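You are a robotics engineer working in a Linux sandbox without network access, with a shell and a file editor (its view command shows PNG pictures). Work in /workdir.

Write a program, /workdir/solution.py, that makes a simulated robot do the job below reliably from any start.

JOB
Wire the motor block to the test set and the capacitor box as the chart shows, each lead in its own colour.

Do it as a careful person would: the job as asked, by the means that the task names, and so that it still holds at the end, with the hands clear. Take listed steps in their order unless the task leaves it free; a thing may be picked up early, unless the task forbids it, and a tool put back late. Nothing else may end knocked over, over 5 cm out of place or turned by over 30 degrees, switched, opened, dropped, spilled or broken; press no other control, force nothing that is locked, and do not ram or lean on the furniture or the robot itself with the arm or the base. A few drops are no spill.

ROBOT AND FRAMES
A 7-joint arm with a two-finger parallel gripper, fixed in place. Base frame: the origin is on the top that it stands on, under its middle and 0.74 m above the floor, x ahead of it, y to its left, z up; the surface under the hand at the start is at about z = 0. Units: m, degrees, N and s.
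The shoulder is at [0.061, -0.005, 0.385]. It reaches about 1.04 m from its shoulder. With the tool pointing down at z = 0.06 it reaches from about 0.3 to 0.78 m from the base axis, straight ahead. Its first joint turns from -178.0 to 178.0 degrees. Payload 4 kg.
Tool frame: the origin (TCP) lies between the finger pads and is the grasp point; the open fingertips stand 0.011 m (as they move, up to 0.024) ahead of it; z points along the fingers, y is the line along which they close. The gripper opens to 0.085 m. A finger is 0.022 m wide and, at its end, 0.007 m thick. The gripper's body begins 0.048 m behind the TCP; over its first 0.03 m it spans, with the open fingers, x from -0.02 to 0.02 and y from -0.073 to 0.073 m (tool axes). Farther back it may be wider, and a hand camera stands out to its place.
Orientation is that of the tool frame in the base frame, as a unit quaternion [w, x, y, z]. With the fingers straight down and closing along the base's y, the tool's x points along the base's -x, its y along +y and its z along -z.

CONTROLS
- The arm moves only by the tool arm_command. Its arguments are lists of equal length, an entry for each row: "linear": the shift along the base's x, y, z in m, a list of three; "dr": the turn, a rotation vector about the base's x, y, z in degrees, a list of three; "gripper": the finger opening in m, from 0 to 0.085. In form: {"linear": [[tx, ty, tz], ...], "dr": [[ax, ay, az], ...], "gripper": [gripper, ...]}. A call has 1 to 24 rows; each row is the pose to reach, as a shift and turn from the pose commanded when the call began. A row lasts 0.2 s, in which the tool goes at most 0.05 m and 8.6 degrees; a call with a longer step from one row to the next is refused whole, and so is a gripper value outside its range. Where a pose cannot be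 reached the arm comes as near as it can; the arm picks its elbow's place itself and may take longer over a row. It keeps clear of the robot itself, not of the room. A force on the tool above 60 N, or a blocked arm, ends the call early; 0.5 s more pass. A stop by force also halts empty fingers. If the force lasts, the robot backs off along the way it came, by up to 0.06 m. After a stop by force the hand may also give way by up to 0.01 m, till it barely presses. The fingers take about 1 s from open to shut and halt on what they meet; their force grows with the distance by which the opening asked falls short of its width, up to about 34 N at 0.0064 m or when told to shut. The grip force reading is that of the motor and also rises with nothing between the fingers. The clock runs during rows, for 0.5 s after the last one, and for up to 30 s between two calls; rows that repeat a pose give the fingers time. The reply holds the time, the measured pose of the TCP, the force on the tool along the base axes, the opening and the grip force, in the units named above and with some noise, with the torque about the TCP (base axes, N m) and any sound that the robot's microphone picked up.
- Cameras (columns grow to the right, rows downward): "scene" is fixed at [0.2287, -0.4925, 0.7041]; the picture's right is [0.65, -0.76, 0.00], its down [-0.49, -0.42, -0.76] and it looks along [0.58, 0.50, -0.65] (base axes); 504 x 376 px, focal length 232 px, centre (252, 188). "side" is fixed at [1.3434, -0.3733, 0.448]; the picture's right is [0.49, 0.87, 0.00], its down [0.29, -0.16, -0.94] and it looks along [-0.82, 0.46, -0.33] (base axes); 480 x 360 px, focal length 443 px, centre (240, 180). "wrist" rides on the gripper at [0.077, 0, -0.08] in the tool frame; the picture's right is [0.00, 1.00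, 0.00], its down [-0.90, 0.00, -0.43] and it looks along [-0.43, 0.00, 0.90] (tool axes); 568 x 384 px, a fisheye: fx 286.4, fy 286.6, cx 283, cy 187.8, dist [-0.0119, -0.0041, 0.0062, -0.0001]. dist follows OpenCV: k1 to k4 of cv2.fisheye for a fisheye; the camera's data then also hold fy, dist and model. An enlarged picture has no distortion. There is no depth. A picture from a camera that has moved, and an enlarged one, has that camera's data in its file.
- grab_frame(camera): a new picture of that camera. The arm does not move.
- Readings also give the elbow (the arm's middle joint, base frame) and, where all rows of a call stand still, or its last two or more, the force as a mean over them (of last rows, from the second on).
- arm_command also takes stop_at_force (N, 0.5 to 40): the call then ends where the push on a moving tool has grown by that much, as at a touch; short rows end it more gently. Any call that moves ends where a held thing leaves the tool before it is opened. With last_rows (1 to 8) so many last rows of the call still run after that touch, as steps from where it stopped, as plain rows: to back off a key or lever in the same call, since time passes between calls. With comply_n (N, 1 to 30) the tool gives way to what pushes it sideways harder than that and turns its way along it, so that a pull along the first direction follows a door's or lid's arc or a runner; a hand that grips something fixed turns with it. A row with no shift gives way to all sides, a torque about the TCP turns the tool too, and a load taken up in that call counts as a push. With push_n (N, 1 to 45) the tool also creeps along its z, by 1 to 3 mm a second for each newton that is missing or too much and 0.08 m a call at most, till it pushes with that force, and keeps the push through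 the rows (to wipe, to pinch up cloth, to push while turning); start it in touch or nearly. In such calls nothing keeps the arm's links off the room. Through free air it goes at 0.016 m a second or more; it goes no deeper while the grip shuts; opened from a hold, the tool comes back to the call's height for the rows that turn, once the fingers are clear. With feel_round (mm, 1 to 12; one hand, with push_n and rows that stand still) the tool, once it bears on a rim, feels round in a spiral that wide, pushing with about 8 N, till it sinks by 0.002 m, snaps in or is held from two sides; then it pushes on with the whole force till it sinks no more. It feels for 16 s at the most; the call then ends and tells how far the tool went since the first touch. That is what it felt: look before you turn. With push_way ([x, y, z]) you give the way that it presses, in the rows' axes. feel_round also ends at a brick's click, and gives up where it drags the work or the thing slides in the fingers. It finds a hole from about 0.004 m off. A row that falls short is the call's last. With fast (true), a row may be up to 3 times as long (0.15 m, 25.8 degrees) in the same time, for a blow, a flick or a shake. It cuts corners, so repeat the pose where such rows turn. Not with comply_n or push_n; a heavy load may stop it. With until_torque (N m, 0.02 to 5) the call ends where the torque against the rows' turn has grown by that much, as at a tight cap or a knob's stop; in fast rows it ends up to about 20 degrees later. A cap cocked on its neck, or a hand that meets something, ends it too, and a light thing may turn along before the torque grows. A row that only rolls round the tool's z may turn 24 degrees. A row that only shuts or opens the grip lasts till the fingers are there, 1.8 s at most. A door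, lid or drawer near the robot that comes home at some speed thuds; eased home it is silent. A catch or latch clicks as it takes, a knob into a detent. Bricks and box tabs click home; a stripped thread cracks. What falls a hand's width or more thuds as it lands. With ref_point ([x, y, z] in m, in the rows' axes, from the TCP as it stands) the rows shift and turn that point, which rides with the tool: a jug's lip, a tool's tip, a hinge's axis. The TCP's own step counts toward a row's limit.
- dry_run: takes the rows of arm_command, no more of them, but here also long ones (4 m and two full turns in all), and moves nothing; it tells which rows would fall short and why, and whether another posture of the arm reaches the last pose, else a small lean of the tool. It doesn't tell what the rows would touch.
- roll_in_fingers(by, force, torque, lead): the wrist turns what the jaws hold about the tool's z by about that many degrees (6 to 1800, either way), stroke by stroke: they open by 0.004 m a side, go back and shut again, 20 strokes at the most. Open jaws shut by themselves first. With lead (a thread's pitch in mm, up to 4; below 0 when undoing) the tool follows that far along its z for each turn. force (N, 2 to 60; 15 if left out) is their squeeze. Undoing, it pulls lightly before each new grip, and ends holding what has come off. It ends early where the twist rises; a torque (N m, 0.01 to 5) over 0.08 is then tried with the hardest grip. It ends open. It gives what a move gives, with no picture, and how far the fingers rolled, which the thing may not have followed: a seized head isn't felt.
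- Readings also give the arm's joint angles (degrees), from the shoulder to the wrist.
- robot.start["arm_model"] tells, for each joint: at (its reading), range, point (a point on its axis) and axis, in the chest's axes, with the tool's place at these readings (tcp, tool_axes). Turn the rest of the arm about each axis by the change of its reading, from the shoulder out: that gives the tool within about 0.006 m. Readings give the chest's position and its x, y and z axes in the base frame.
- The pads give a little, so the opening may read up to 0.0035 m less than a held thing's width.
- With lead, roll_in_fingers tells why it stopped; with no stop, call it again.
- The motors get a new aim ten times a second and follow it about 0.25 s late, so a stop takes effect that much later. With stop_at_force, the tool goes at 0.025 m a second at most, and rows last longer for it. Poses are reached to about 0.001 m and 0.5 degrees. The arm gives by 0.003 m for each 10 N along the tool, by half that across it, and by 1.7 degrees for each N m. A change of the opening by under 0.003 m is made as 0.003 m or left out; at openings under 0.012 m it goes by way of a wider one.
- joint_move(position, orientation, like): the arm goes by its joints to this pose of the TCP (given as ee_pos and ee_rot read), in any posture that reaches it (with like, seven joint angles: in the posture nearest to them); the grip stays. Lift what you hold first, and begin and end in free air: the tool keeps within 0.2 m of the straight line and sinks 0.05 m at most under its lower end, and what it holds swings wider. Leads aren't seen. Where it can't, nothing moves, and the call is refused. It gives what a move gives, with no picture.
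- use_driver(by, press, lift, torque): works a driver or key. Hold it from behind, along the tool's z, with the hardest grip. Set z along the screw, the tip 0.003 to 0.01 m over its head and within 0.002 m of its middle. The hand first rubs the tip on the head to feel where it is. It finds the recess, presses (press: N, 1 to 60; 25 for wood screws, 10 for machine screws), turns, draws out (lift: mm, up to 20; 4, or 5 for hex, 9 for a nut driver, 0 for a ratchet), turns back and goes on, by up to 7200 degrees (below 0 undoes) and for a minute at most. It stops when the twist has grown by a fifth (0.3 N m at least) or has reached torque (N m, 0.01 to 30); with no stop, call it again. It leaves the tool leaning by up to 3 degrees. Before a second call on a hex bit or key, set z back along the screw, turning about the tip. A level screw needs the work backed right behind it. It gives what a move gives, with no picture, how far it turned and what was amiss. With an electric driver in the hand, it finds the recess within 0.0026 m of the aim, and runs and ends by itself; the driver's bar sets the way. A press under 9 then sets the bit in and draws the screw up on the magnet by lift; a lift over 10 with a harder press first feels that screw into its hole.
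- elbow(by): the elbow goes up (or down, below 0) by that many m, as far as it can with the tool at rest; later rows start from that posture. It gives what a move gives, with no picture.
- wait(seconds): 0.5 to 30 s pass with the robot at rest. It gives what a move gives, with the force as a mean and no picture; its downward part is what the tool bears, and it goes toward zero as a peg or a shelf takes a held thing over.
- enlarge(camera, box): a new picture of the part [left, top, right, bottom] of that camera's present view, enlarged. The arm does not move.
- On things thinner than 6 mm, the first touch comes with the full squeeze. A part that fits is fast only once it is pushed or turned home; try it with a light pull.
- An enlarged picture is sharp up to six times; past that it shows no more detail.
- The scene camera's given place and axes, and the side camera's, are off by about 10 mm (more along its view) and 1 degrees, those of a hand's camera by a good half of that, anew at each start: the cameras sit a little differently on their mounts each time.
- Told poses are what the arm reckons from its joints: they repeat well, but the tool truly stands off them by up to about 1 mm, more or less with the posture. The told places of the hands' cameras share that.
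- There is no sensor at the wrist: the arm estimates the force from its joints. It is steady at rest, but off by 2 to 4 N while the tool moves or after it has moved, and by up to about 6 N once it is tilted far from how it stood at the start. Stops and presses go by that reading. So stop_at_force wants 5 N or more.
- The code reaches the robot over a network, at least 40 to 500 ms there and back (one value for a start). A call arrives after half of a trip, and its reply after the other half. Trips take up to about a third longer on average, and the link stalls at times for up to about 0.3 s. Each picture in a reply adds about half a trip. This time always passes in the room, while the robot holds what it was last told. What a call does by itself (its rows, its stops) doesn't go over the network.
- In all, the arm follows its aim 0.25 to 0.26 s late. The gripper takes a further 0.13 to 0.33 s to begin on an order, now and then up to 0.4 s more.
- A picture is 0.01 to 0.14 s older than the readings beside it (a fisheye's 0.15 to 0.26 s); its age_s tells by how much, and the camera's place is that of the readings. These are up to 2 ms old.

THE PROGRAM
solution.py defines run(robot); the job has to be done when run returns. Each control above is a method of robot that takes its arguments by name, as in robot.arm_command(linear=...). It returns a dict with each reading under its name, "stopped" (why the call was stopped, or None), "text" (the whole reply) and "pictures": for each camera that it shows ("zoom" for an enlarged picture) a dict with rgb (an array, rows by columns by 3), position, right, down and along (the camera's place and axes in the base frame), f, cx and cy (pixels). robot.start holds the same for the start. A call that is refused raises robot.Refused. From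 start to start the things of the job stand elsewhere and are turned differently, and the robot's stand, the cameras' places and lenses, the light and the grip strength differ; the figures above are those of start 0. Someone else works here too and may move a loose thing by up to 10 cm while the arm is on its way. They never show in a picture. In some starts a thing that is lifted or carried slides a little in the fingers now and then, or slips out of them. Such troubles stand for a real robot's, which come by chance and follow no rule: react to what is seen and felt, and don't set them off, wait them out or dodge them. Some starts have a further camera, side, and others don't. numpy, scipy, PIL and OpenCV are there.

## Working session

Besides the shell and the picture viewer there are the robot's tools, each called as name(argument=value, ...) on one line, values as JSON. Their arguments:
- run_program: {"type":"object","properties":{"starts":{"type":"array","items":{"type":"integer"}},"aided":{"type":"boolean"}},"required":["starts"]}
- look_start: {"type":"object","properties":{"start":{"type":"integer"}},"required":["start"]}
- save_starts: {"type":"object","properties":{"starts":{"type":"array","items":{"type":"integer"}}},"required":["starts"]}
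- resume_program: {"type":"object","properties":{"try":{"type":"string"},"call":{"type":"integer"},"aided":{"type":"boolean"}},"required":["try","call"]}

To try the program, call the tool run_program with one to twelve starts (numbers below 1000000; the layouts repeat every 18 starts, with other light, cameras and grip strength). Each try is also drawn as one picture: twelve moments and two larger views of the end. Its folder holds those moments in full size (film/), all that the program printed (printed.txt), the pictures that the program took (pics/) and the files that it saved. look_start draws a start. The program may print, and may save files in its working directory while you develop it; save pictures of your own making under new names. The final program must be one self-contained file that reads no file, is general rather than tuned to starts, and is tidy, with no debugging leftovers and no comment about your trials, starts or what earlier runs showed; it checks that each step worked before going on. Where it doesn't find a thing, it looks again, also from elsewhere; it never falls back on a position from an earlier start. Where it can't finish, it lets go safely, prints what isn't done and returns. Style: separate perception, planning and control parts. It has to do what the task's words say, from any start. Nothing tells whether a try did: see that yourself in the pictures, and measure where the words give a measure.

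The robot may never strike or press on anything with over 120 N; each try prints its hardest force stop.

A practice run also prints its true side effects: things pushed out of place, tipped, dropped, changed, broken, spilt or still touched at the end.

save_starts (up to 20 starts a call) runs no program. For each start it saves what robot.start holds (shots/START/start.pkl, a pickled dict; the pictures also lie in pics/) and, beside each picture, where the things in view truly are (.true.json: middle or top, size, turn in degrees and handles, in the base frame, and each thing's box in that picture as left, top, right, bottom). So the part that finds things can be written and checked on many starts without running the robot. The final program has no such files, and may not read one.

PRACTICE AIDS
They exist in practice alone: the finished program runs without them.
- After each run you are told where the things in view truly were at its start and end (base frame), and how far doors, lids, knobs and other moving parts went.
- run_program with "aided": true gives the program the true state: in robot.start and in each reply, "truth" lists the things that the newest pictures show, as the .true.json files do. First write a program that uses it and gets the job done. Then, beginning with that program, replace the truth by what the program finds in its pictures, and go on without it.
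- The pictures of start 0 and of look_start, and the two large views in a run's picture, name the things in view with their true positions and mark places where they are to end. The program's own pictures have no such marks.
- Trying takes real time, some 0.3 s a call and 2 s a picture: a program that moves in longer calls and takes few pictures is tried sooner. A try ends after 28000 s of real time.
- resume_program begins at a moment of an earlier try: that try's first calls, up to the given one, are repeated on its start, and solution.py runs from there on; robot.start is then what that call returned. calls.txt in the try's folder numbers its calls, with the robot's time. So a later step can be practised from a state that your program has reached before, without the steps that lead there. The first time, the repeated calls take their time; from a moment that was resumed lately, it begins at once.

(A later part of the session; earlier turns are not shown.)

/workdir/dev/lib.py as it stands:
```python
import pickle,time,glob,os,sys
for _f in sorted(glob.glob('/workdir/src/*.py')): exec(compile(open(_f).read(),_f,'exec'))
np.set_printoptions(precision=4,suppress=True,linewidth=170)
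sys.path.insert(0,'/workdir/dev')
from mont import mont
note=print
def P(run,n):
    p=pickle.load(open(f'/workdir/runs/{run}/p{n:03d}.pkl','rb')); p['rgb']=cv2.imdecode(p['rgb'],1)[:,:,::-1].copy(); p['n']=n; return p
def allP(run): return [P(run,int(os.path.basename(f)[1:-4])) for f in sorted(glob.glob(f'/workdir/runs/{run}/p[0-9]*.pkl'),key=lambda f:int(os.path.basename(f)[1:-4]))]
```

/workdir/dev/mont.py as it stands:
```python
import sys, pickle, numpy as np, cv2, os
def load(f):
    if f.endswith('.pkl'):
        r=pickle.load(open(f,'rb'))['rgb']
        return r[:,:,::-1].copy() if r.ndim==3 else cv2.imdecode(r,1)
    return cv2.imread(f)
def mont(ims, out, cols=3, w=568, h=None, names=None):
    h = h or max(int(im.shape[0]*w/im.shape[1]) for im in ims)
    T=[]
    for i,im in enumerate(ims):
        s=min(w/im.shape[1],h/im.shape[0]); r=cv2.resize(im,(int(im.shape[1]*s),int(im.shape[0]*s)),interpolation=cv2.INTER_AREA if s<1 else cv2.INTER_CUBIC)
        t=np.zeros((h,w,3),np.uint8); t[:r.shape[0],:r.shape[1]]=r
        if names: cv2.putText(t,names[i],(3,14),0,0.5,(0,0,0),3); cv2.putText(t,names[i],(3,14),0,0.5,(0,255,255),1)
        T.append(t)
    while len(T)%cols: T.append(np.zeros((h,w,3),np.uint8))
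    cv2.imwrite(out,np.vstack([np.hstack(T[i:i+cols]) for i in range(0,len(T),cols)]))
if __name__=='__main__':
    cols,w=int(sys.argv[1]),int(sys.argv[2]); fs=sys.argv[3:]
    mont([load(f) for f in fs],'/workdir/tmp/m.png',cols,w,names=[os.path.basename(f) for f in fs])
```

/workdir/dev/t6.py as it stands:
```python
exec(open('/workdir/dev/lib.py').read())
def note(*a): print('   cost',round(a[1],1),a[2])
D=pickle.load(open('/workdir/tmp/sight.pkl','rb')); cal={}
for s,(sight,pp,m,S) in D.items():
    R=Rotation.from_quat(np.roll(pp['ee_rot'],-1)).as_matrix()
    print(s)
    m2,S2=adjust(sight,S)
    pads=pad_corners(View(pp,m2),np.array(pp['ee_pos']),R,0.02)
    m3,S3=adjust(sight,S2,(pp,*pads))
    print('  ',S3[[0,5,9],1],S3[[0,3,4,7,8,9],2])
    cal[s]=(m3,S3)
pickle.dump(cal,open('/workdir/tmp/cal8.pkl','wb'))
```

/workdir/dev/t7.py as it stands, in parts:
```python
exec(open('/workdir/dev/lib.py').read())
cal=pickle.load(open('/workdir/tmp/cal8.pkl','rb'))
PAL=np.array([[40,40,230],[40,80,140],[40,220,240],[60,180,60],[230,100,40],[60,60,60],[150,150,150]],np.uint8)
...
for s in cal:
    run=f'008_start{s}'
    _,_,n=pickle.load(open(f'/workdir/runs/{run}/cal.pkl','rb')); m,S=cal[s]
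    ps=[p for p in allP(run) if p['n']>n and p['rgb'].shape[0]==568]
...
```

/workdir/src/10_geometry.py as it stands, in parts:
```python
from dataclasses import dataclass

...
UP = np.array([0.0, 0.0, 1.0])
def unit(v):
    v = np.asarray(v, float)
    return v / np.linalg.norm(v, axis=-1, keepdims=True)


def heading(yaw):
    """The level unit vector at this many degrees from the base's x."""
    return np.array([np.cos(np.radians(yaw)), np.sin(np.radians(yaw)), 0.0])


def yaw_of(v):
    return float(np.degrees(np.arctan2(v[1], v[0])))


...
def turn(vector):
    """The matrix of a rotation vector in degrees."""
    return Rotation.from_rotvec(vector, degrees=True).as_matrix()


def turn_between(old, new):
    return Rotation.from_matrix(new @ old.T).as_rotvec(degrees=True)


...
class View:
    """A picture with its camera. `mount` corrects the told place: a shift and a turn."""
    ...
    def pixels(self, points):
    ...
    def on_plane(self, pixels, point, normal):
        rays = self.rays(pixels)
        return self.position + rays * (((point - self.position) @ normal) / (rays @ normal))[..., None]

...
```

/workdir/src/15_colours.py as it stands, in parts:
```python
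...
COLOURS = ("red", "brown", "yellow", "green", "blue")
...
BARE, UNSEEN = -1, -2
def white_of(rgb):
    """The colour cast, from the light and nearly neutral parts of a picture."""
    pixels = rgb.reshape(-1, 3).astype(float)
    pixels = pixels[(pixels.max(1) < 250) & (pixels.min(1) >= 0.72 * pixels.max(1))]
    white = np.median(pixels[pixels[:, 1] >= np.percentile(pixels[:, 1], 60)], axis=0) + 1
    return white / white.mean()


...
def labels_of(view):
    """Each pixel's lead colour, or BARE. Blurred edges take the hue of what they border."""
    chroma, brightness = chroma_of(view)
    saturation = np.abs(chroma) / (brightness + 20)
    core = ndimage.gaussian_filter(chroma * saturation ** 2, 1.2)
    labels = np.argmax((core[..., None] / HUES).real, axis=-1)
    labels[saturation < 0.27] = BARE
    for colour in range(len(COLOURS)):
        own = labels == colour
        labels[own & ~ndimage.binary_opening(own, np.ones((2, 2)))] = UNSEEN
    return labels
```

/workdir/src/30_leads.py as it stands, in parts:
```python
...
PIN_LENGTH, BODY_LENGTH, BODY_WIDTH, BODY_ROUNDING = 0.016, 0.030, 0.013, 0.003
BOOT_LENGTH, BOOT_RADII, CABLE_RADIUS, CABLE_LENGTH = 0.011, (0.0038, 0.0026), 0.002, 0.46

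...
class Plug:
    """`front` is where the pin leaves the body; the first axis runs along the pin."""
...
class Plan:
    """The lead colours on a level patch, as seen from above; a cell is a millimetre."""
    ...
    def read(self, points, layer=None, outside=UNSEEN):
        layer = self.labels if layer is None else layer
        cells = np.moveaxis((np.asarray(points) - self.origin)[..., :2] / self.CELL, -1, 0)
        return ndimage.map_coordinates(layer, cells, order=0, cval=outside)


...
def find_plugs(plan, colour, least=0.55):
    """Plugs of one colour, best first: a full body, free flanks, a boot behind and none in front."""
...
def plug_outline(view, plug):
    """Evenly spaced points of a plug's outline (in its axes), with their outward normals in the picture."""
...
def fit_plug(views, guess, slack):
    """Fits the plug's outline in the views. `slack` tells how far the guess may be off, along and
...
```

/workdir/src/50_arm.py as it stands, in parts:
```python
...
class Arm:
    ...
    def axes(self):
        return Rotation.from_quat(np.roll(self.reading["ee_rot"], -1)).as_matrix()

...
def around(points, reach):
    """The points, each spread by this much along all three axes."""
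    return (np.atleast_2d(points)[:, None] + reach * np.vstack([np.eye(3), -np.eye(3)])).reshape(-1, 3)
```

View /workdir/tmp/m.png

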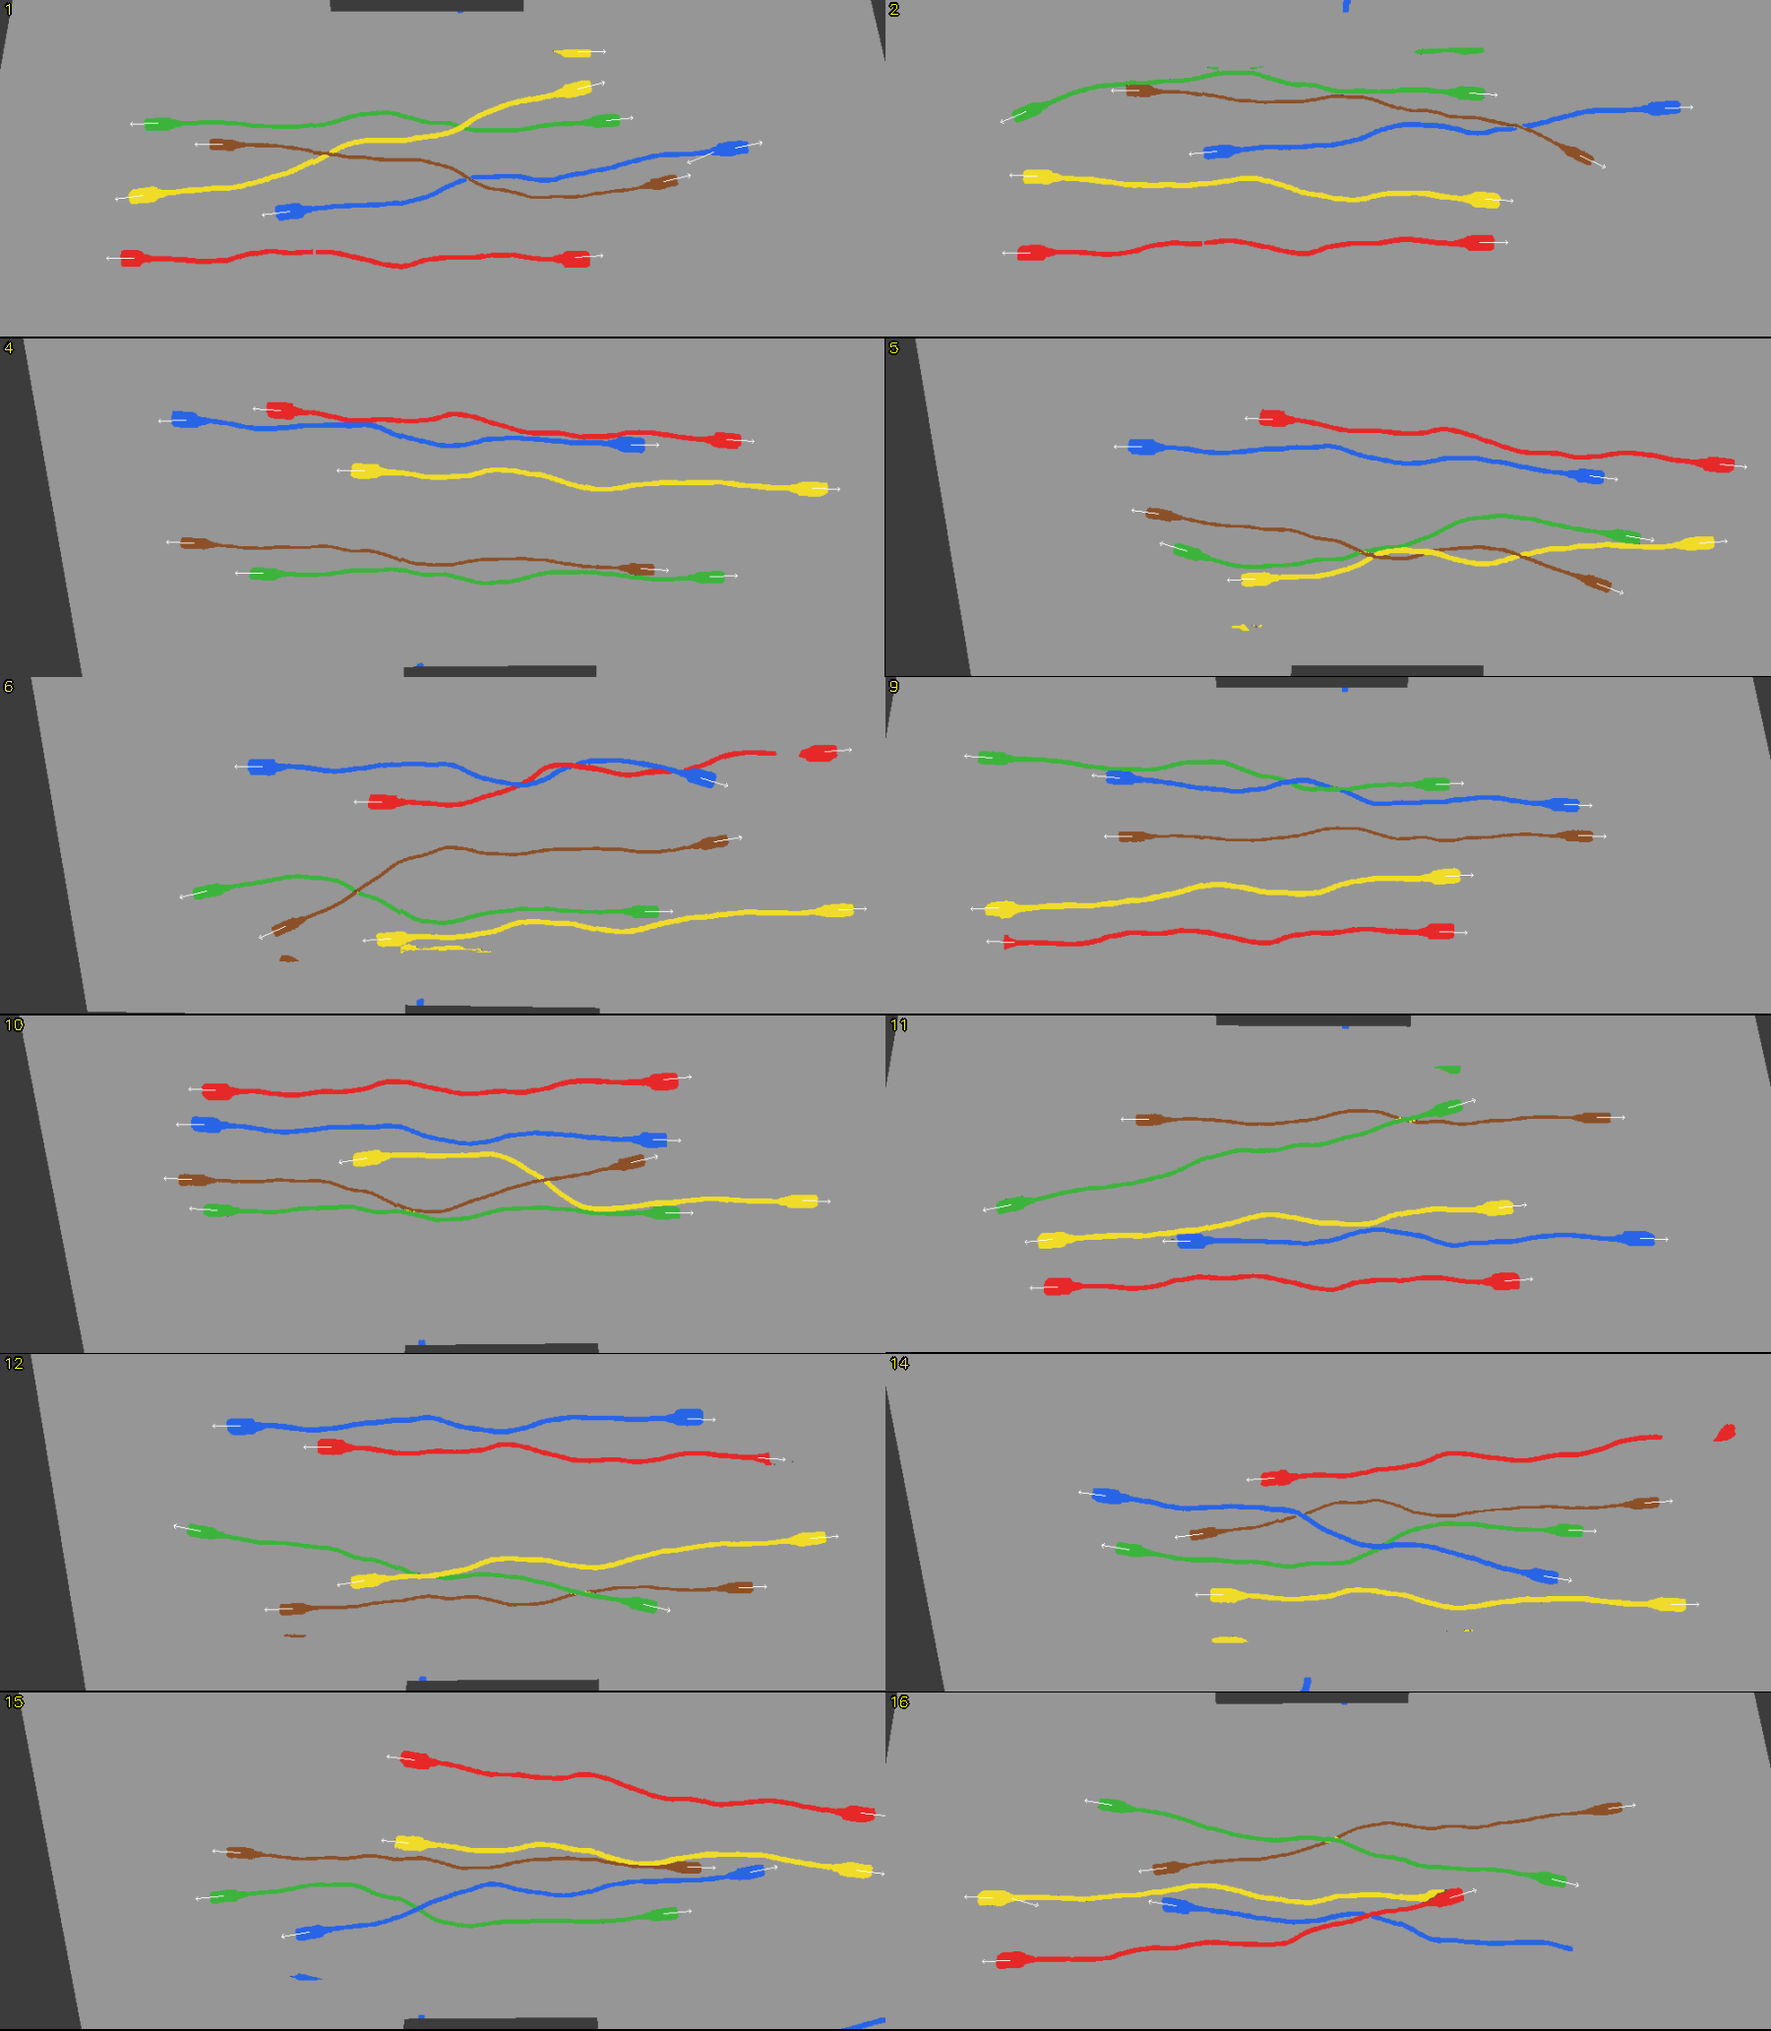

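```bash
cd /workdir && python3 - <<'E'
s=open('/workdir/src/15_colours.py').read()
s=s.replace("""        own = labels == colour
        labels[own & ~ndimage.binary_opening(own, np.ones((2, 2)))] = UNSEEN
""","""        own = labels == colour
        full = own & (np.abs(chroma) > 0.42 * ndimage.maximum_filter(np.abs(chroma) * own, 7))
        labels[own & ~ndimage.binary_opening(full, np.ones((2, 2)))] = BARE
""")
open('/workdir/src/15_colours.py','w').write(s)
E
python3 dev/t7.py | cut -c1-230
cat > dev/t8.py <<'E'
exec(open('/workdir/dev/lib.py').read())
cal=pickle.load(open('/workdir/tmp/cal8.pkl','rb'))
def draw(v,q,z=2):
    im=cv2.resize(np.ascontiguousarray(v.rgb[:,:,::-1]),None,fx=z,fy=z,interpolation=cv2.INTER_CUBIC)
    pts=np.vstack([q.front+plug_outline(v,q)[0]@q.axes.T,q.at(0.016)])
    px=(v.pixels(pts)+.5)*z-.5
    for x in px: cv2.circle(im,tuple(np.rint(x).astype(int).tolist()),1,(255,255,255),-1)
    a=np.maximum(px.min(0)-30,0).astype(int);b=(px.max(0)+30).astype(int)
    return im[a[1]:b[1],a[0]:b[0]]
ims=[];names=[];data=[]
for s in cal:
    run=f'008_start{s}'
    _,_,n=pickle.load(open(f'/workdir/runs/{run}/cal.pkl','rb')); m,S=cal[s]
    ps=[p for p in allP(run) if p['n']>n and p['rgb'].shape[0]==568]
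    w=white_of(ps[0]['rgb'])
    for a,b in list(zip(ps[4::2],ps[5::2]))[1:3]:
        va,vb=View(a,m,w),View(b,m,w)
        c=vb.on_plane([284,284],0.0065*UP,UP)
        T=min([x for x in b['truth'] if 'plug' in x['name']],key=lambda x:np.linalg.norm(x['centre']-c)); col=COLOURS.index(T['name'].split()[0])
        t=time.time()
        g=find_plugs(Plan([vb],around(c,0.05),0.0065),col)
        if not g: print(s,'none');continue
        q=fit_plug([va,vb],g[0],np.array([.005,.005,.01,15,15,8]))
        print(s,T['name'][:5],round(g[0].score,2),round(q.score,2),'err',((q.at(-0.012)-T['centre'])*1000).round(1),'z',T['centre'][2],'ypr',Rotation.from_matrix(q.axes).as_euler('ZYX',degrees=True).round(1),round(time.time()-t,2))
        ims.append(draw(vb,q));names.append(str(s)); data.append((s,va.picture,vb.picture,m,w,col,q.front,q.axes,T['centre']))
pickle.dump(data,open('/workdir/tmp/st.pkl','wb'))
mont(ims[:16],'/workdir/tmp/m.png',8,225,640,names)
E
python3 dev/t8.py
```

```text
1 [1.03 1.   0.97] 1.3 [('re', 0.83, 1.5), ('re', 0.78, 5.9), ('br', 1.0, 1.8), ('br', 1.0, 1.6), ('ye', 1.0, 2.9), ('ye', 1.0, 2.6), ('ye', 0.69, 43.9), ('gr', 1.0, 2.8), ('gr', 1.0, 2.2), ('bl', 1.0, 1.6), ('bl', 0.78, 1.7)]
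2 [1.03 0.99 0.98] 1.2 [('re', 0.81, 2.0), ('re', 0.78, 0.3), ('br', 0.98, 1.4), ('br', 0.92, 0.7), ('ye', 1.0, 1.4), ('ye', 0.97, 1.3), ('gr', 1.0, 0.8), ('gr', 1.0, 2.1), ('bl', 1.0, 2.2), ('bl', 1.0, 1.5)]
4 [1.02 0.99 0.99] 1.2 [('re', 0.86, 0.5), ('re', 0.76, 1.2), ('br', 1.0, 1.7), ('br', 0.95, 1.6), ('ye', 1.0, 1.0), ('ye', 1.0, 1.6), ('gr', 1.0, 0.6), ('gr', 1.0, 0.7), ('bl', 0.96, 0.9), ('bl', 0.83, 2.2)]
5 [1.04 1.   0.96] 1.2 [('re', 0.9, 3.5), ('re', 0.78, 3.0), ('br', 1.0, 3.0), ('br', 0.98, 1.3), ('ye', 1.0, 2.5), ('ye', 1.0, 3.0), ('gr', 1.0, 0.8), ('gr', 0.98, 1.6), ('bl', 1.0, 0.7), ('bl', 1.0, 0.8)]
6 [1.11 0.98 0.91] 1.2 [('re', 0.9, 2.0), ('re', 0.73, 2.3), ('br', 1.0, 1.9), ('br', 1.0, 0.5), ('ye', 1.0, 1.2), ('ye', 1.0, 1.9), ('gr', 1.0, 0.7), ('gr', 1.0, 3.1), ('bl', 0.82, 0.8), ('bl', 0.78, 0.9)]
9 [1.04 1.   0.96] 1.1 [('re', 0.81, 0.9), ('br', 1.0, 0.2), ('br', 1.0, 0.9), ('ye', 1.0, 0.2), ('ye', 0.87, 2.4), ('gr', 1.0, 0.5), ('gr', 1.0, 0.5), ('bl', 1.0, 0.6), ('bl', 0.97, 1.2)]
10 [1.02 1.   0.98] 1.3 [('re', 0.78, 0.9), ('re', 0.75, 0.6), ('br', 1.0, 1.6), ('br', 1.0, 1.2), ('ye', 1.0, 2.1), ('ye', 1.0, 1.2), ('gr', 1.0, 1.4), ('gr', 1.0, 0.4), ('bl', 1.0, 0.8), ('bl', 1.0, 1.7)]
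11 [1.   1.01 0.98] 1.3 [('re', 0.78, 1.3), ('re', 0.78, 1.6), ('br', 1.0, 0.2), ('br', 1.0, 0.8), ('ye', 1.0, 0.5), ('ye', 0.89, 1.8), ('gr', 1.0, 2.4), ('gr', 1.0, 1.3), ('bl', 0.92, 1.0), ('bl', 0.86, 0.5)]
12 [1.03 1.02 0.95] 1.1 [('re', 0.78, 0.8), ('br', 1.0, 1.4), ('br', 1.0, 1.1), ('ye', 1.0, 0.9), ('ye', 1.0, 1.5), ('gr', 1.0, 0.6), ('gr', 1.0, 1.1), ('bl', 0.78, 0.9), ('bl', 0.75, 0.8)]
14 [0.98 1.   1.02] 1.1 [('re', 0.97, 1.5), ('br', 1.0, 0.8), ('br', 1.0, 1.7), ('ye', 1.0, 1.4), ('ye', 1.0, 1.0), ('gr', 1.0, 1.5), ('gr', 1.0, 0.7), ('bl', 1.0, 0.7), ('bl', 1.0, 2.3)]
15 [1.05 1.01 0.94] 1.3 [('re', 0.78, 1.9), ('re', 0.77, 3.6), ('br', 1.0, 1.7), ('br', 0.98, 2.1), ('ye', 1.0, 3.0), ('ye', 1.0, 0.7), ('gr', 1.0, 1.1), ('gr', 1.0, 1.2), ('bl', 1.0, 1.7), ('bl', 1.0, 3.2)]
16 [1.02 1.   0.98] 1.2 [('re', 0.9, 4.0), ('re', 0.78, 0.4), ('br', 1.0, 0.7), ('br', 1.0, 1.0), ('ye', 1.0, 1.3), ('gr', 1.0, 0.3), ('gr', 1.0, 0.3), ('bl', 1.0, 0.6)]
1 brown 1.0 0.97 err [-1.  -0.8  3.1] z 0.007 ypr [-13.2   1.5   0. ] 0.22
1 red t 1.0 1.0 err [-0.4 -0.8  3. ] z 0.007 ypr [ 0.   0.7 -0.2] 0.24
2 yello 1.0 0.99 err [-0.5 -0.3  4. ] z 0.007 ypr [ 3.   0.4 -1.1] 0.24
2 red t 1.0 0.98 err [-0.1 -0.5  2.5] z 0.007 ypr [-1.3  0.9  0.4] 0.22
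4 red t 1.0 0.98 err [ 1.  -0.5  1. ] z 0.007 ypr [3.9 0.6 1.6] 0.22
4 blue  1.0 0.96 err [ 1.9 -1.  -0.1] z 0.007 ypr [2.5 0.3 0.1] 0.22
5 yello 1.0 0.99 err [-1.   1.1  2.7] z 0.007 ypr [-4.6  0.3 -0.3] 0.21
5 green 0.97 0.98 err [-0.3  0.2  2.1] z 0.007 ypr [10.6  2.5  0.9] 0.23
6 brown 1.0 1.0 err [-1.1 -0.7  0.9] z 0.007 ypr [-9.8  0.8  0.8] 0.22
6 blue  0.98 1.0 err [-1.3 -0.7  1.3] z 0.007 ypr [15.3  1.4  1.1] 0.21
9 yello 1.0 1.0 err [ 1.5  1.3 -0.1] z 0.007 ypr [-4.3  0.5 -0.7] 0.21
9 red t 1.0 0.95 err [ 2.2  1.1 -2.6] z 0.007 ypr [-1.5  0.9  1.6] 0.22
10 green 1.0 1.0 err [ 2.4 -1.9  2.5] z 0.007 ypr [0.4 0.6 0.6] 0.23
10 red t 1.0 1.0 err [ 1.6 -1.8  2.5] z 0.007 ypr [-1.3  0.4  1.1] 0.22
11 red t 1.0 0.99 err [-1.2  0.5 -0.1] z 0.007 ypr [-0.7  0.2 -0. ] 0.22
11 yello 1.0 1.0 err [-1.3  1.1  0.5] z 0.007 ypr [-4.3  0.7 -0.8] 0.21
12 red t 1.0 1.0 err [-1.3  0.   0.3] z 0.007 ypr [1.6 0.3 0.3] 0.22
12 blue  1.0 1.0 err [-0.9 -0.1  0.6] z 0.007 ypr [-1.1 -0.2  0.7] 0.23
14 brown 1.0 0.99 err [-0.3 -0.8  0. ] z 0.007 ypr [-4.   0.8  1. ] 0.22
14 green 1.0 0.98 err [-0.5 -0.1  0.1] z 0.007 ypr [3.  1.1 0.8] 0.22
15 yello 1.0 1.0 err [ 2.2  1.2 -0.7] z 0.007 ypr [7.8 0.4 0.9] 0.21
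15 blue  1.0 0.99 err [ 2.9  0.6 -1.1] z 0.007 ypr [-9.2  0.4 -0.3] 0.21
16 green 1.0 1.0 err [ 2.1  1.1 -0.3] z 0.007 ypr [ 9.6  0.1 -1.2] 0.22
16 none
```

View /workdir/tmp/m.png

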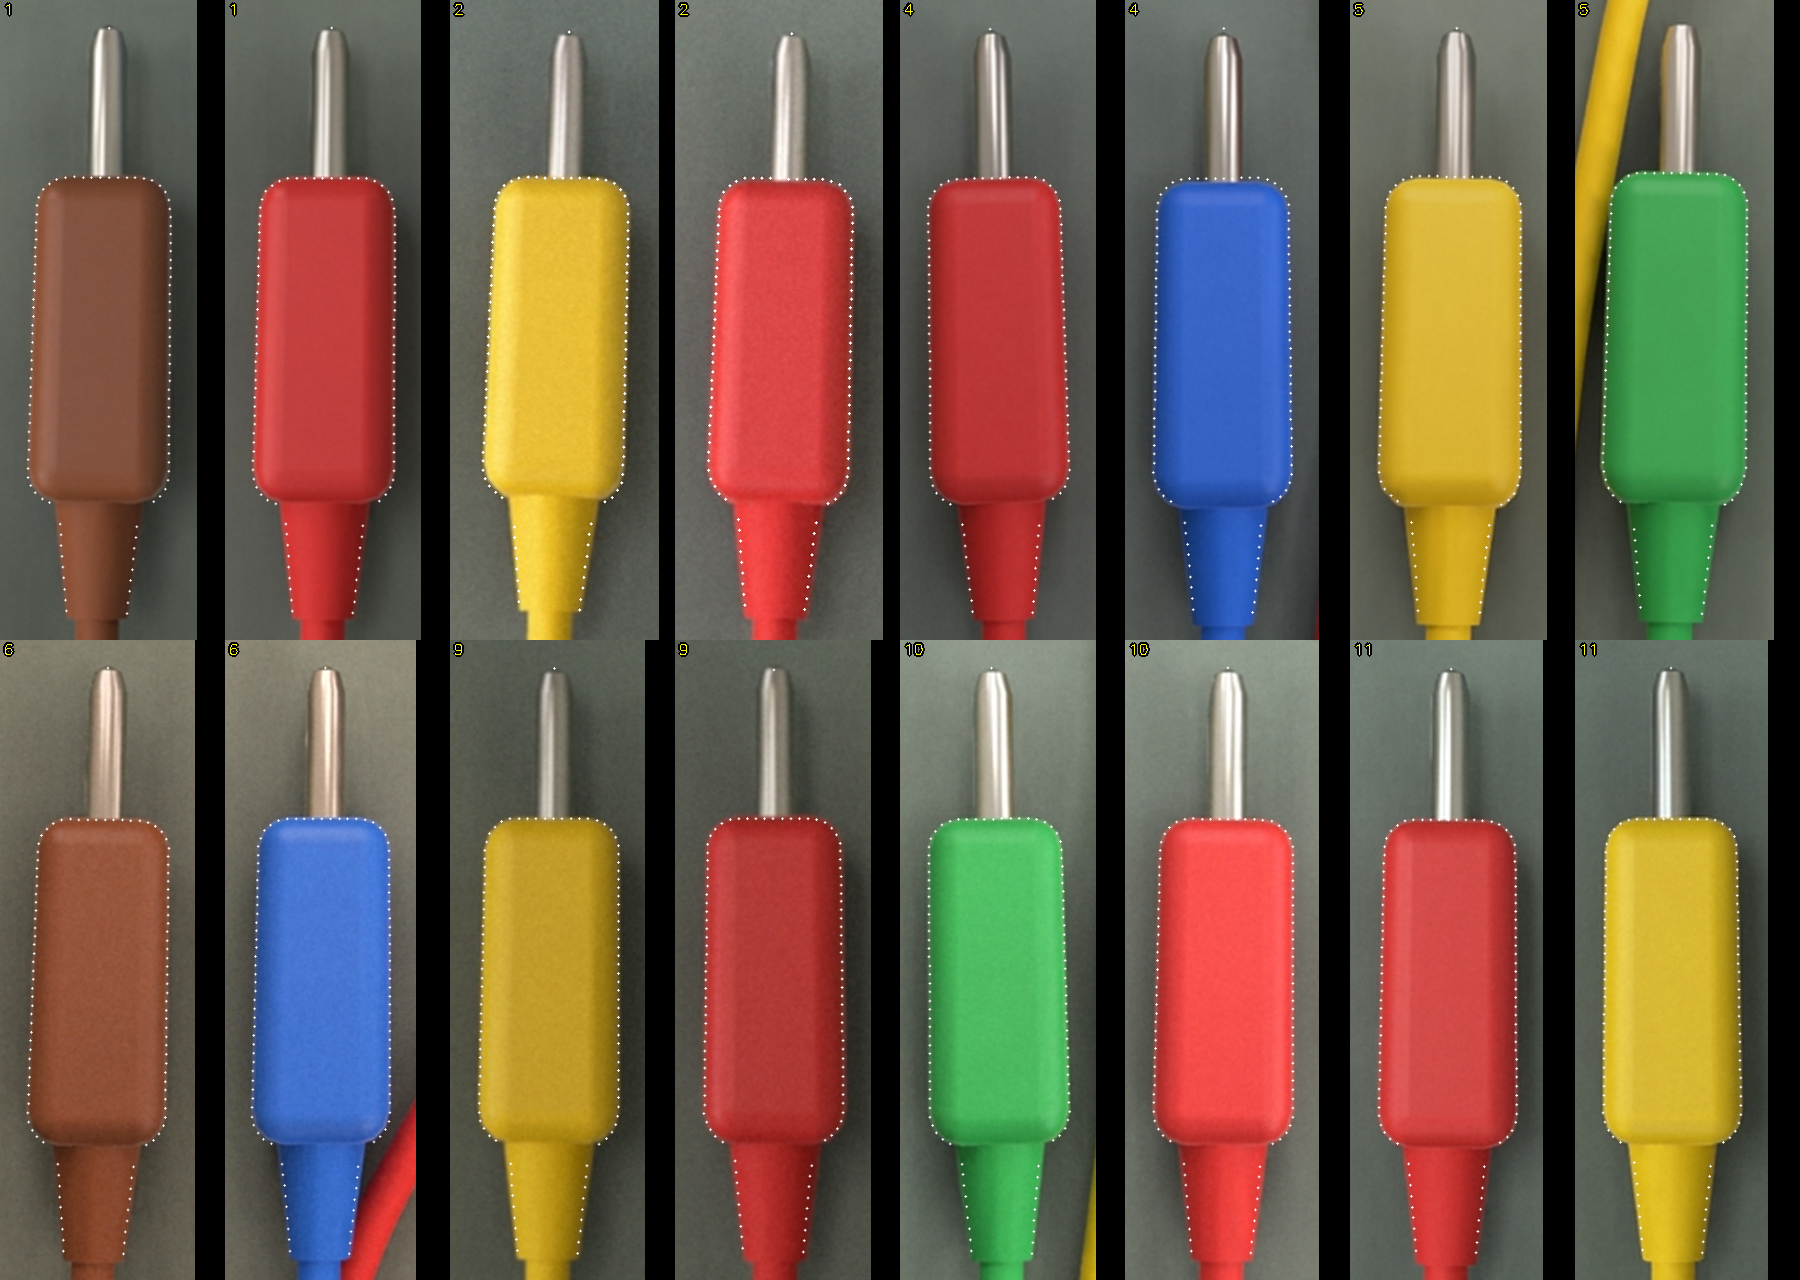

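```bash
cd /workdir && cat > dev/t9.py <<'E'
exec(open('/workdir/dev/lib.py').read())
data=pickle.load(open('/workdir/tmp/st.pkl','rb'))
BOOT_RADII=(0.0041,0.0029)
for s,a,b,m,w,col,f,A,T in data:
    out=[]
    for p in (a,b):
        q=fit_plug([View(p,m,w)],Plug(col,f,turn(yaw_of(A[:,0])*UP)),np.array([.005,.005,.01,.01,.01,8]))
        q2=fit_plug([View(p,m,w)],q,np.array([.005,.005,.01,.01,20,8]))
        out+=[((q.at(-0.012)-[T[0],T[1],0.0065])*1000).round(1),np.degrees(q2.way[2]).round(1)]
    Ra,Rb=[np.c_[p['right'],p['down'],p['along']] for p in(a,b)]
    print(s,COLOURS[col][:2],*out,'dR',turn_between(Ra,Rb).round(2),'dP',((np.array(b['position'])-a['position'])*1000).round(1),a['age_s'])
E
python3 dev/t9.py
```

```text
1 br [-0.6 -1.4  1.3] 0.0 [-0.6 -0.8  1.6] 1.3 dR [-0.01  0.    0.  ] dP [ -0.2 -39.6  -0.3] 0.225
1 re [-0.2 -1.1  2.2] 0.7 [-0.1 -0.8  2.6] 0.6 dR [ 0.   -0.02  0.02] dP [  0.3 -39.8  -0.1] 0.219
2 ye [ 0.  -0.7  2.5] 0.3 [-0.4 -0.3  4.1] -1.5 dR [-0.    0.01  0.01] dP [  0.1 -39.8  -0.4] 0.203
2 re [ 0.  -0.5  2.8] 0.2 [-0.4 -0.5  3.6] 3.1 dR [-0.01  0.01  0.02] dP [ -0.3 -40.   -0.4] 0.227
4 re [ 1.4  0.  -0.5] -0.2 [ 1.2 -0.5 -0.4] -0.8 dR [-0.03 -0.02 -0.02] dP [ 0.  38.8 -0.5] 0.213
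4 bl [ 2.  -0.8 -0.1] -0.1 [ 1.6 -0.9 -0.4] -0.6 dR [-0.02 -0.    0.02] dP [ 0.3 40.4  0.1] 0.235
5 ye [-0.9  1.1  3.2] -0.2 [-1.2  1.1  3.1] 0.8 dR [ 0.03  0.01 -0.03] dP [-0.7 39.5  0. ] 0.203
5 gr [-0.2  0.3  2. ] -1.9 [0.  0.2 1.8] -1.0 dR [0.01 0.01 0.  ] dP [-0.9 40.3  0. ] 0.206
6 br [-1.1 -0.5  0.5] -0.1 [-0.9 -0.8  0.3] 0.6 dR [-0.01 -0.02  0.  ] dP [ 0.3 39.9  0.7] 0.2
6 bl [-1.3 -0.4  0.8] -0.7 [-1.  -0.7  1.1] -1.7 dR [ 0.02 -0.    0.03] dP [-0.5 39.9  0.1] 0.215
9 ye [ 1.8  1.  -0.9] 0.2 [ 1.7  1.4 -0.8] 0.1 dR [-0.01  0.02  0.01] dP [ -0.4 -39.2  -0.2] 0.237
9 re [ 2.   1.3 -1.2] 0.3 [ 2.1  0.9 -0.4] 2.0 dR [-0.03  0.01  0.03] dP [  0.2 -40.3  -0.1] 0.229
10 gr [ 2.6 -1.7  2.1] -0.5 [ 2.6 -1.9  1.8] -1.0 dR [ 0.01 -0.01 -0.01] dP [-0.8 39.5  0.2] 0.215
10 re [ 1.9 -1.5  1.8] -0.4 [ 1.7 -1.9  2.1] -1.6 dR [-0.01 -0.02 -0.  ] dP [-0.1 40.  -0.3] 0.19
11 re [-1.1  0.5  0.1] 0.2 [-1.2  0.5  0.6] 1.2 dR [-0.01  0.01  0.01] dP [ -0.6 -39.9  -0.5] 0.231
11 ye [-1.2  0.9  0.3] -0.1 [-1.2  1.1  0.4] 0.8 dR [-0.01  0.01  0.01] dP [  0.1 -39.8  -0.3] 0.214
12 re [-1.3  0.2  0.1] -0.2 [-1.1  0.   0.2] 0.6 dR [-0.01  0.   -0.02] dP [-0.1 40.1 -0.2] 0.201
12 bl [-0.7  0.2  0.1] -0.5 [-0.8 -0.1  0.5] 0.3 dR [-0.13 -0.02 -0.18] dP [-0.2 39.7  0.3] 0.203
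14 br [ 0.2 -0.4 -1.2] -0.0 [-0.1 -0.9 -0.6] -2.6 dR [-0.01 -0.    0.02] dP [ 0.  40.1 -1. ] 0.166
14 gr [-0.3  0.3 -1.1] -0.6 [-0.1 -0.1 -0.5] -3.5 dR [-0.    0.02  0.01] dP [ 0.5 39.9  0.1] 0.174
15 ye [ 2.3  1.5 -1.2] 0.1 [ 2.3  1.2 -0.6] 0.9 dR [-0.02  0.02 -0.01] dP [ 0.1 39.5  0.5] 0.198
15 bl [ 3.   0.6 -0.9] 0.2 [ 2.8  0.6 -0. ] 0.6 dR [ 0.    0.02 -0.01] dP [-0.3 40.3 -0.3] 0.204
16 gr [ 2.3  0.8 -1.1] -0.1 [ 2.4  1.2 -0.6] 1.5 dR [-0.01 -0.02  0.02] dP [  0.9 -39.7   0. ] 0.21
```

```bash
cd /workdir && sed -i 's/R,0.02)/R,pp["gap"])/' dev/t6.py && sed -i 's/(0.0038, 0.0026)/(0.0041, 0.0029)/' src/30_leads.py && python3 dev/t6.py && python3 dev/t8.py >/dev/null && python3 dev/t9.py | cut -d'd' -f1
```

```text
1
   cost 7.6 [ 0.0082 -0.002  -0.0004 -0.2624 -0.7262 -0.0403]
   cost 11.1 [ 0.0087 -0.0025 -0.0019 -0.3028 -0.7686 -0.0269]
   [-0.0507 -0.0511 -0.0513] [0.0455 0.0457 0.0455 0.0459 0.0459 0.0458]
2
   cost 6.4 [ 0.0054  0.0069 -0.0112  0.2517  0.4968 -0.0879]
   cost 21.6 [ 0.0039  0.0051 -0.0137  0.0771  0.684  -0.1098]
   [-0.0001 -0.0001  0.0004] [0.0467 0.0467 0.0462 0.0461 0.0465 0.0464]
4
   cost 4.2 [ 0.0054 -0.001   0.002   0.9323 -0.4857  0.1116]
   cost 16.1 [ 0.0041 -0.0027  0.0028  0.892  -0.3478  0.0961]
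   [0.1509 0.1502 0.1496] [0.0464 0.0464 0.0463 0.0463 0.0463 0.0463]
5
   cost 3.4 [ 0.0013  0.0068 -0.002   0.2582  0.0373 -0.1844]
   cost 13.2 [ 0.0031  0.0065 -0.0032  0.1825 -0.1676 -0.1729]
   [0.1502 0.1507 0.1509] [0.0451 0.0451 0.0449 0.0451 0.0451 0.0449]
6
   cost 6.1 [ 0.0027 -0.0098  0.0013 -0.1104  0.8186 -0.4577]
   cost 15.4 [ 0.0046 -0.0104  0.0008 -0.1768  0.6276 -0.4222]
   [0.1504 0.1507 0.1506] [0.0457 0.0454 0.0452 0.0453 0.0453 0.0452]
9
   cost 11.0 [ 0.0024 -0.0005 -0.0053  0.0771 -0.1399 -0.2371]
   cost 29.5 [ 0.0031 -0.0036 -0.0066 -0.0845 -0.2054 -0.2175]
   [-0.1003 -0.1003 -0.1003] [0.0453 0.0458 0.0458 0.0459 0.0462 0.0462]
10
   cost 3.8 [ 0.0004 -0.0033 -0.0003 -0.17    0.2029  0.6207]
   cost 20.5 [ 0.0007 -0.0062 -0.0003 -0.3058  0.161   0.6439]
   [0.1505 0.1502 0.15  ] [0.0456 0.0458 0.0458 0.0458 0.0457 0.0458]
11
   cost 2.5 [-0.0017 -0.0065  0.0055  0.3557  0.3042 -0.0058]
   cost 10.2 [-0.0033 -0.0074  0.0052  0.268   0.4721 -0.043 ]
   [-0.1003 -0.1004 -0.1003] [0.0452 0.0454 0.0453 0.0456 0.0457 0.0458]
12
   cost 3.4 [ 0.0006  0.0033 -0.014   0.4025 -0.2017  0.3435]
   cost 6.4 [ 0.0014  0.0032 -0.0148  0.3653 -0.2994  0.3514]
   [0.1504 0.1504 0.1499] [0.0458 0.0458 0.0454 0.0452 0.0456 0.0455]
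14
   cost 7.6 [-0.0033  0.005  -0.0095 -0.1968 -0.435  -0.2564]
   cost 26.1 [-0.0043  0.0014 -0.0108 -0.5756 -0.3281 -0.2631]
   [0.1505 0.1503 0.1497] [0.0468 0.0471 0.0468 0.0468 0.0468 0.0469]
15
   cost 3.2 [ 0.0016 -0.0017 -0.0012 -0.0726 -0.1543  0.5729]
   cost 20.9 [-0.0008 -0.0022 -0.0004 -0.0319  0.0659  0.5438]
   [0.1508 0.1508 0.1508] [0.0452 0.0455 0.0452 0.0456 0.0454 0.0456]
16
   cost 2.9 [-0.0046  0.0066 -0.0042  0.4353 -0.0731  0.0616]
   cost 11.6 [-0.005   0.0045 -0.005   0.3068 -0.0176  0.0545]
   [-0.0999 -0.0999 -0.0999] [0.0458 0.0459 0.0459 0.0459 0.046  0.0459]
1 br [-0.5 -1.3 -0. ] 0.1 [-0.5 -0.7  0.2] 2.0 
1 re [-0.1 -0.9  0.8] 0.7 [-0.1 -0.6  1.2] 0.6 
2 ye [-0.  -0.7  2.9] 0.3 [-0.5 -0.3  4.5] -1.6 
2 re [-0.  -0.5  3.3] 0.2 [-0.5 -0.5  4.1] 3.0 
4 re [ 1.4  0.  -0.9] -0.2 [ 1.2 -0.5 -0.7] -0.8 
4 bl [ 2.  -0.8 -0.4] -0.1 [ 1.6 -0.9 -0.8] -0.5 
5 ye [-0.6  1.1  1.5] -0.1 [-0.9  1.2  1.5] 0.8 
5 gr [0.1 0.4 0.4] -1.8 [0.3 0.2 0.2] -1.0 
6 br [-1.1 -0.5  0.2] -0.1 [-0.9 -0.8 -0. ] 0.9 
6 bl [-1.3 -0.4  0.5] -0.7 [-1.  -0.7  0.8] -1.9 
9 ye [1.7 1.  0.8] 0.2 [1.6 1.4 1. ] -0.1 
9 re [1.9 1.2 0.6] 0.2 [2.  0.8 1.4] 1.9 
10 gr [ 2.6 -1.7  0.8] -0.4 [ 2.6 -1.9  0.5] -1.5 
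10 re [ 1.9 -1.5  0.4] -0.3 [ 1.8 -1.9  0.8] -1.5 
11 re [-1.1  0.5 -0.3] 0.2 [-1.2  0.5  0.3] 1.4 
11 ye [-1.2  0.9 -0.1] -0.1 [-1.2  1.1  0. ] 0.7 
12 re [-1.3  0.2  0.1] -0.2 [-1.1  0.   0.2] 1.0 
12 bl [-0.7  0.2  0.1] -0.4 [-0.8 -0.1  0.5] 0.2 
14 br [-0.1 -0.4  0.5] -0.1 [-0.3 -0.8  1.1] -2.7 
14 gr [-0.5  0.4  0.6] -0.7 [-0.4 -0.1  1.3] -3.5 
15 ye [ 2.3  1.5 -1.9] 0.1 [ 2.3  1.2 -1.3] 0.9 
15 bl [ 3.   0.6 -1.5] 0.2 [ 2.9  0.6 -0.7] 0.6 
16 gr [2.1 0.8 0.3] -0.2 [2.2 1.2 0.8] 1.3 
```

```bash
cd /workdir && cat > src/25_chart.py <<'E'
def read_chart(view):
    """The colours of the chart's row of ten dots from left to right, or None."""
    labels, dots = labels_of(view), []
    spokes = np.array([heading(angle)[:2] for angle in range(0, 360, 15)])
    for colour in range(len(COLOURS)):
        depth = ndimage.gaussian_filter(ndimage.distance_transform_edt(labels == colour), 0.8)
        peaks, count = ndimage.label((depth == ndimage.maximum_filter(depth, 9)) & (depth > 2) & (depth < 15))
        for spot in np.rint(ndimage.center_of_mass(peaks > 0, peaks, range(1, count + 1))).astype(int):
            radius = depth[tuple(spot)]
            ring = ndimage.map_coordinates(labels, (spot + (1.6 * radius + 2) * spokes).T, order=0, cval=UNSEEN)
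            if np.mean(ring == BARE) > 0.82:
                dots.append((spot[1], spot[0], radius, colour))
    dots, rows = np.array(sorted(dots)), []
    for first, last in combinations(dots, 2):
        along = unit(last[:2] - first[:2])
        offsets = dots[:, :2] - first[:2]
        row = dots[(np.abs(offsets @ [-along[1], along[0]]) < 0.8 * dots[:, 2])
                   & (dots[:, 0] >= first[0]) & (dots[:, 0] <= last[0])]
        if along[0] > 0.7 and sorted(row[:, 3]) == sorted(2 * list(range(len(COLOURS)))):
            rows.append(row)
    return max(rows, key=lambda row: row[:, 2].sum())[:, 3].astype(int).tolist() if rows else None


E
sed -i 's/^from dataclasses import dataclass/from dataclasses import dataclass\nfrom itertools import combinations, product/' src/10_geometry.py
cat > /tmp/a.py <<'E'
exec(open('/workdir/dev/lib.py').read())
cal=pickle.load(open('/workdir/tmp/cal8.pkl','rb')); ims=[]
for s in cal:
    run=f'008_start{s}'
    _,_,n=pickle.load(open(f'/workdir/runs/{run}/cal.pkl','rb')); m,S=cal[s]
    p=[p for p in allP(run) if p['n']>n and p['rgb'].shape[0]==568][0]
    print(s,read_chart(View(p,m,white_of(p['rgb']))),np.diff(S[:,0]).round(4)); ims.append(p['rgb'][:,:,::-1])
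mont(ims,'/workdir/tmp/m.png',6,280)
import json
for s in (0,1,2,5,9,13,14):
    T=json.load(open(glob.glob(f'/workdir/shots/{s}/pics/*scene*.true.json')[0]))
    T=T if isinstance(T,list) else T['things']
    print(s,[(t['name'],t.get('centre') or t.get('top'),t.get('size')) for t in T if 'plug' not in t['name'] and 'lead' not in t['name']][:6])
E
python3 /tmp/a.py
```

```text
1 [1, 4, 3, 0, 2, 3, 1, 4, 0, 2] [-0.0483 -0.0481 -0.0483 -0.1039 -0.0463 -0.0461 -0.0461 -0.1049 -0.0522]
2 [1, 4, 3, 0, 2, 3, 1, 4, 0, 2] [-0.0483 -0.0482 -0.0484 -0.1038 -0.0463 -0.0462 -0.0463 -0.1048 -0.0521]
4 [1, 4, 3, 0, 2, 3, 1, 4, 0, 2] [0.048  0.0479 0.048  0.1037 0.046  0.0459 0.0459 0.105  0.0518]
5 [1, 4, 3, 0, 2, 3, 1, 4, 0, 2] [0.0483 0.048  0.0482 0.1038 0.0463 0.0462 0.0462 0.1047 0.0523]
6 [1, 4, 3, 0, 2, 3, 1, 4, 0, 2] [0.0481 0.0479 0.0481 0.1039 0.0462 0.0461 0.0461 0.1047 0.0521]
9 [1, 4, 3, 0, 2, 3, 1, 4, 0, 2] [-0.0484 -0.0481 -0.0483 -0.1039 -0.0462 -0.0461 -0.0461 -0.1048 -0.0521]
10 [1, 4, 3, 0, 2, 3, 1, 4, 0, 2] [0.0482 0.048  0.0481 0.1038 0.0462 0.0461 0.0461 0.105  0.052 ]
11 [1, 4, 3, 0, 2, 3, 1, 4, 0, 2] [-0.0481 -0.0479 -0.0482 -0.1038 -0.0461 -0.046  -0.046  -0.1049 -0.052 ]
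12 [1, 4, 3, 0, 2, 3, 1, 4, 0, 2] [0.0482 0.0479 0.0481 0.1038 0.0462 0.0461 0.0461 0.1046 0.052 ]
14 [1, 4, 3, 0, 2, 3, 1, 4, 0, 2] [0.0483 0.0481 0.0482 0.1033 0.0463 0.0462 0.0462 0.1045 0.0521]
15 [1, 4, 3, 0, 2, 3, 1, 4, 0, 2] [0.0479 0.0478 0.048  0.1038 0.046  0.0459 0.0459 0.1052 0.0519]
16 [1, 4, 3, 0, 2, 3, 1, 4, 0, 2] [-0.0482 -0.048  -0.0482 -0.1039 -0.0462 -0.0461 -0.0461 -0.1048 -0.0521]
0 []
1 []
2 []
5 []
9 []
13 []
14 []
```

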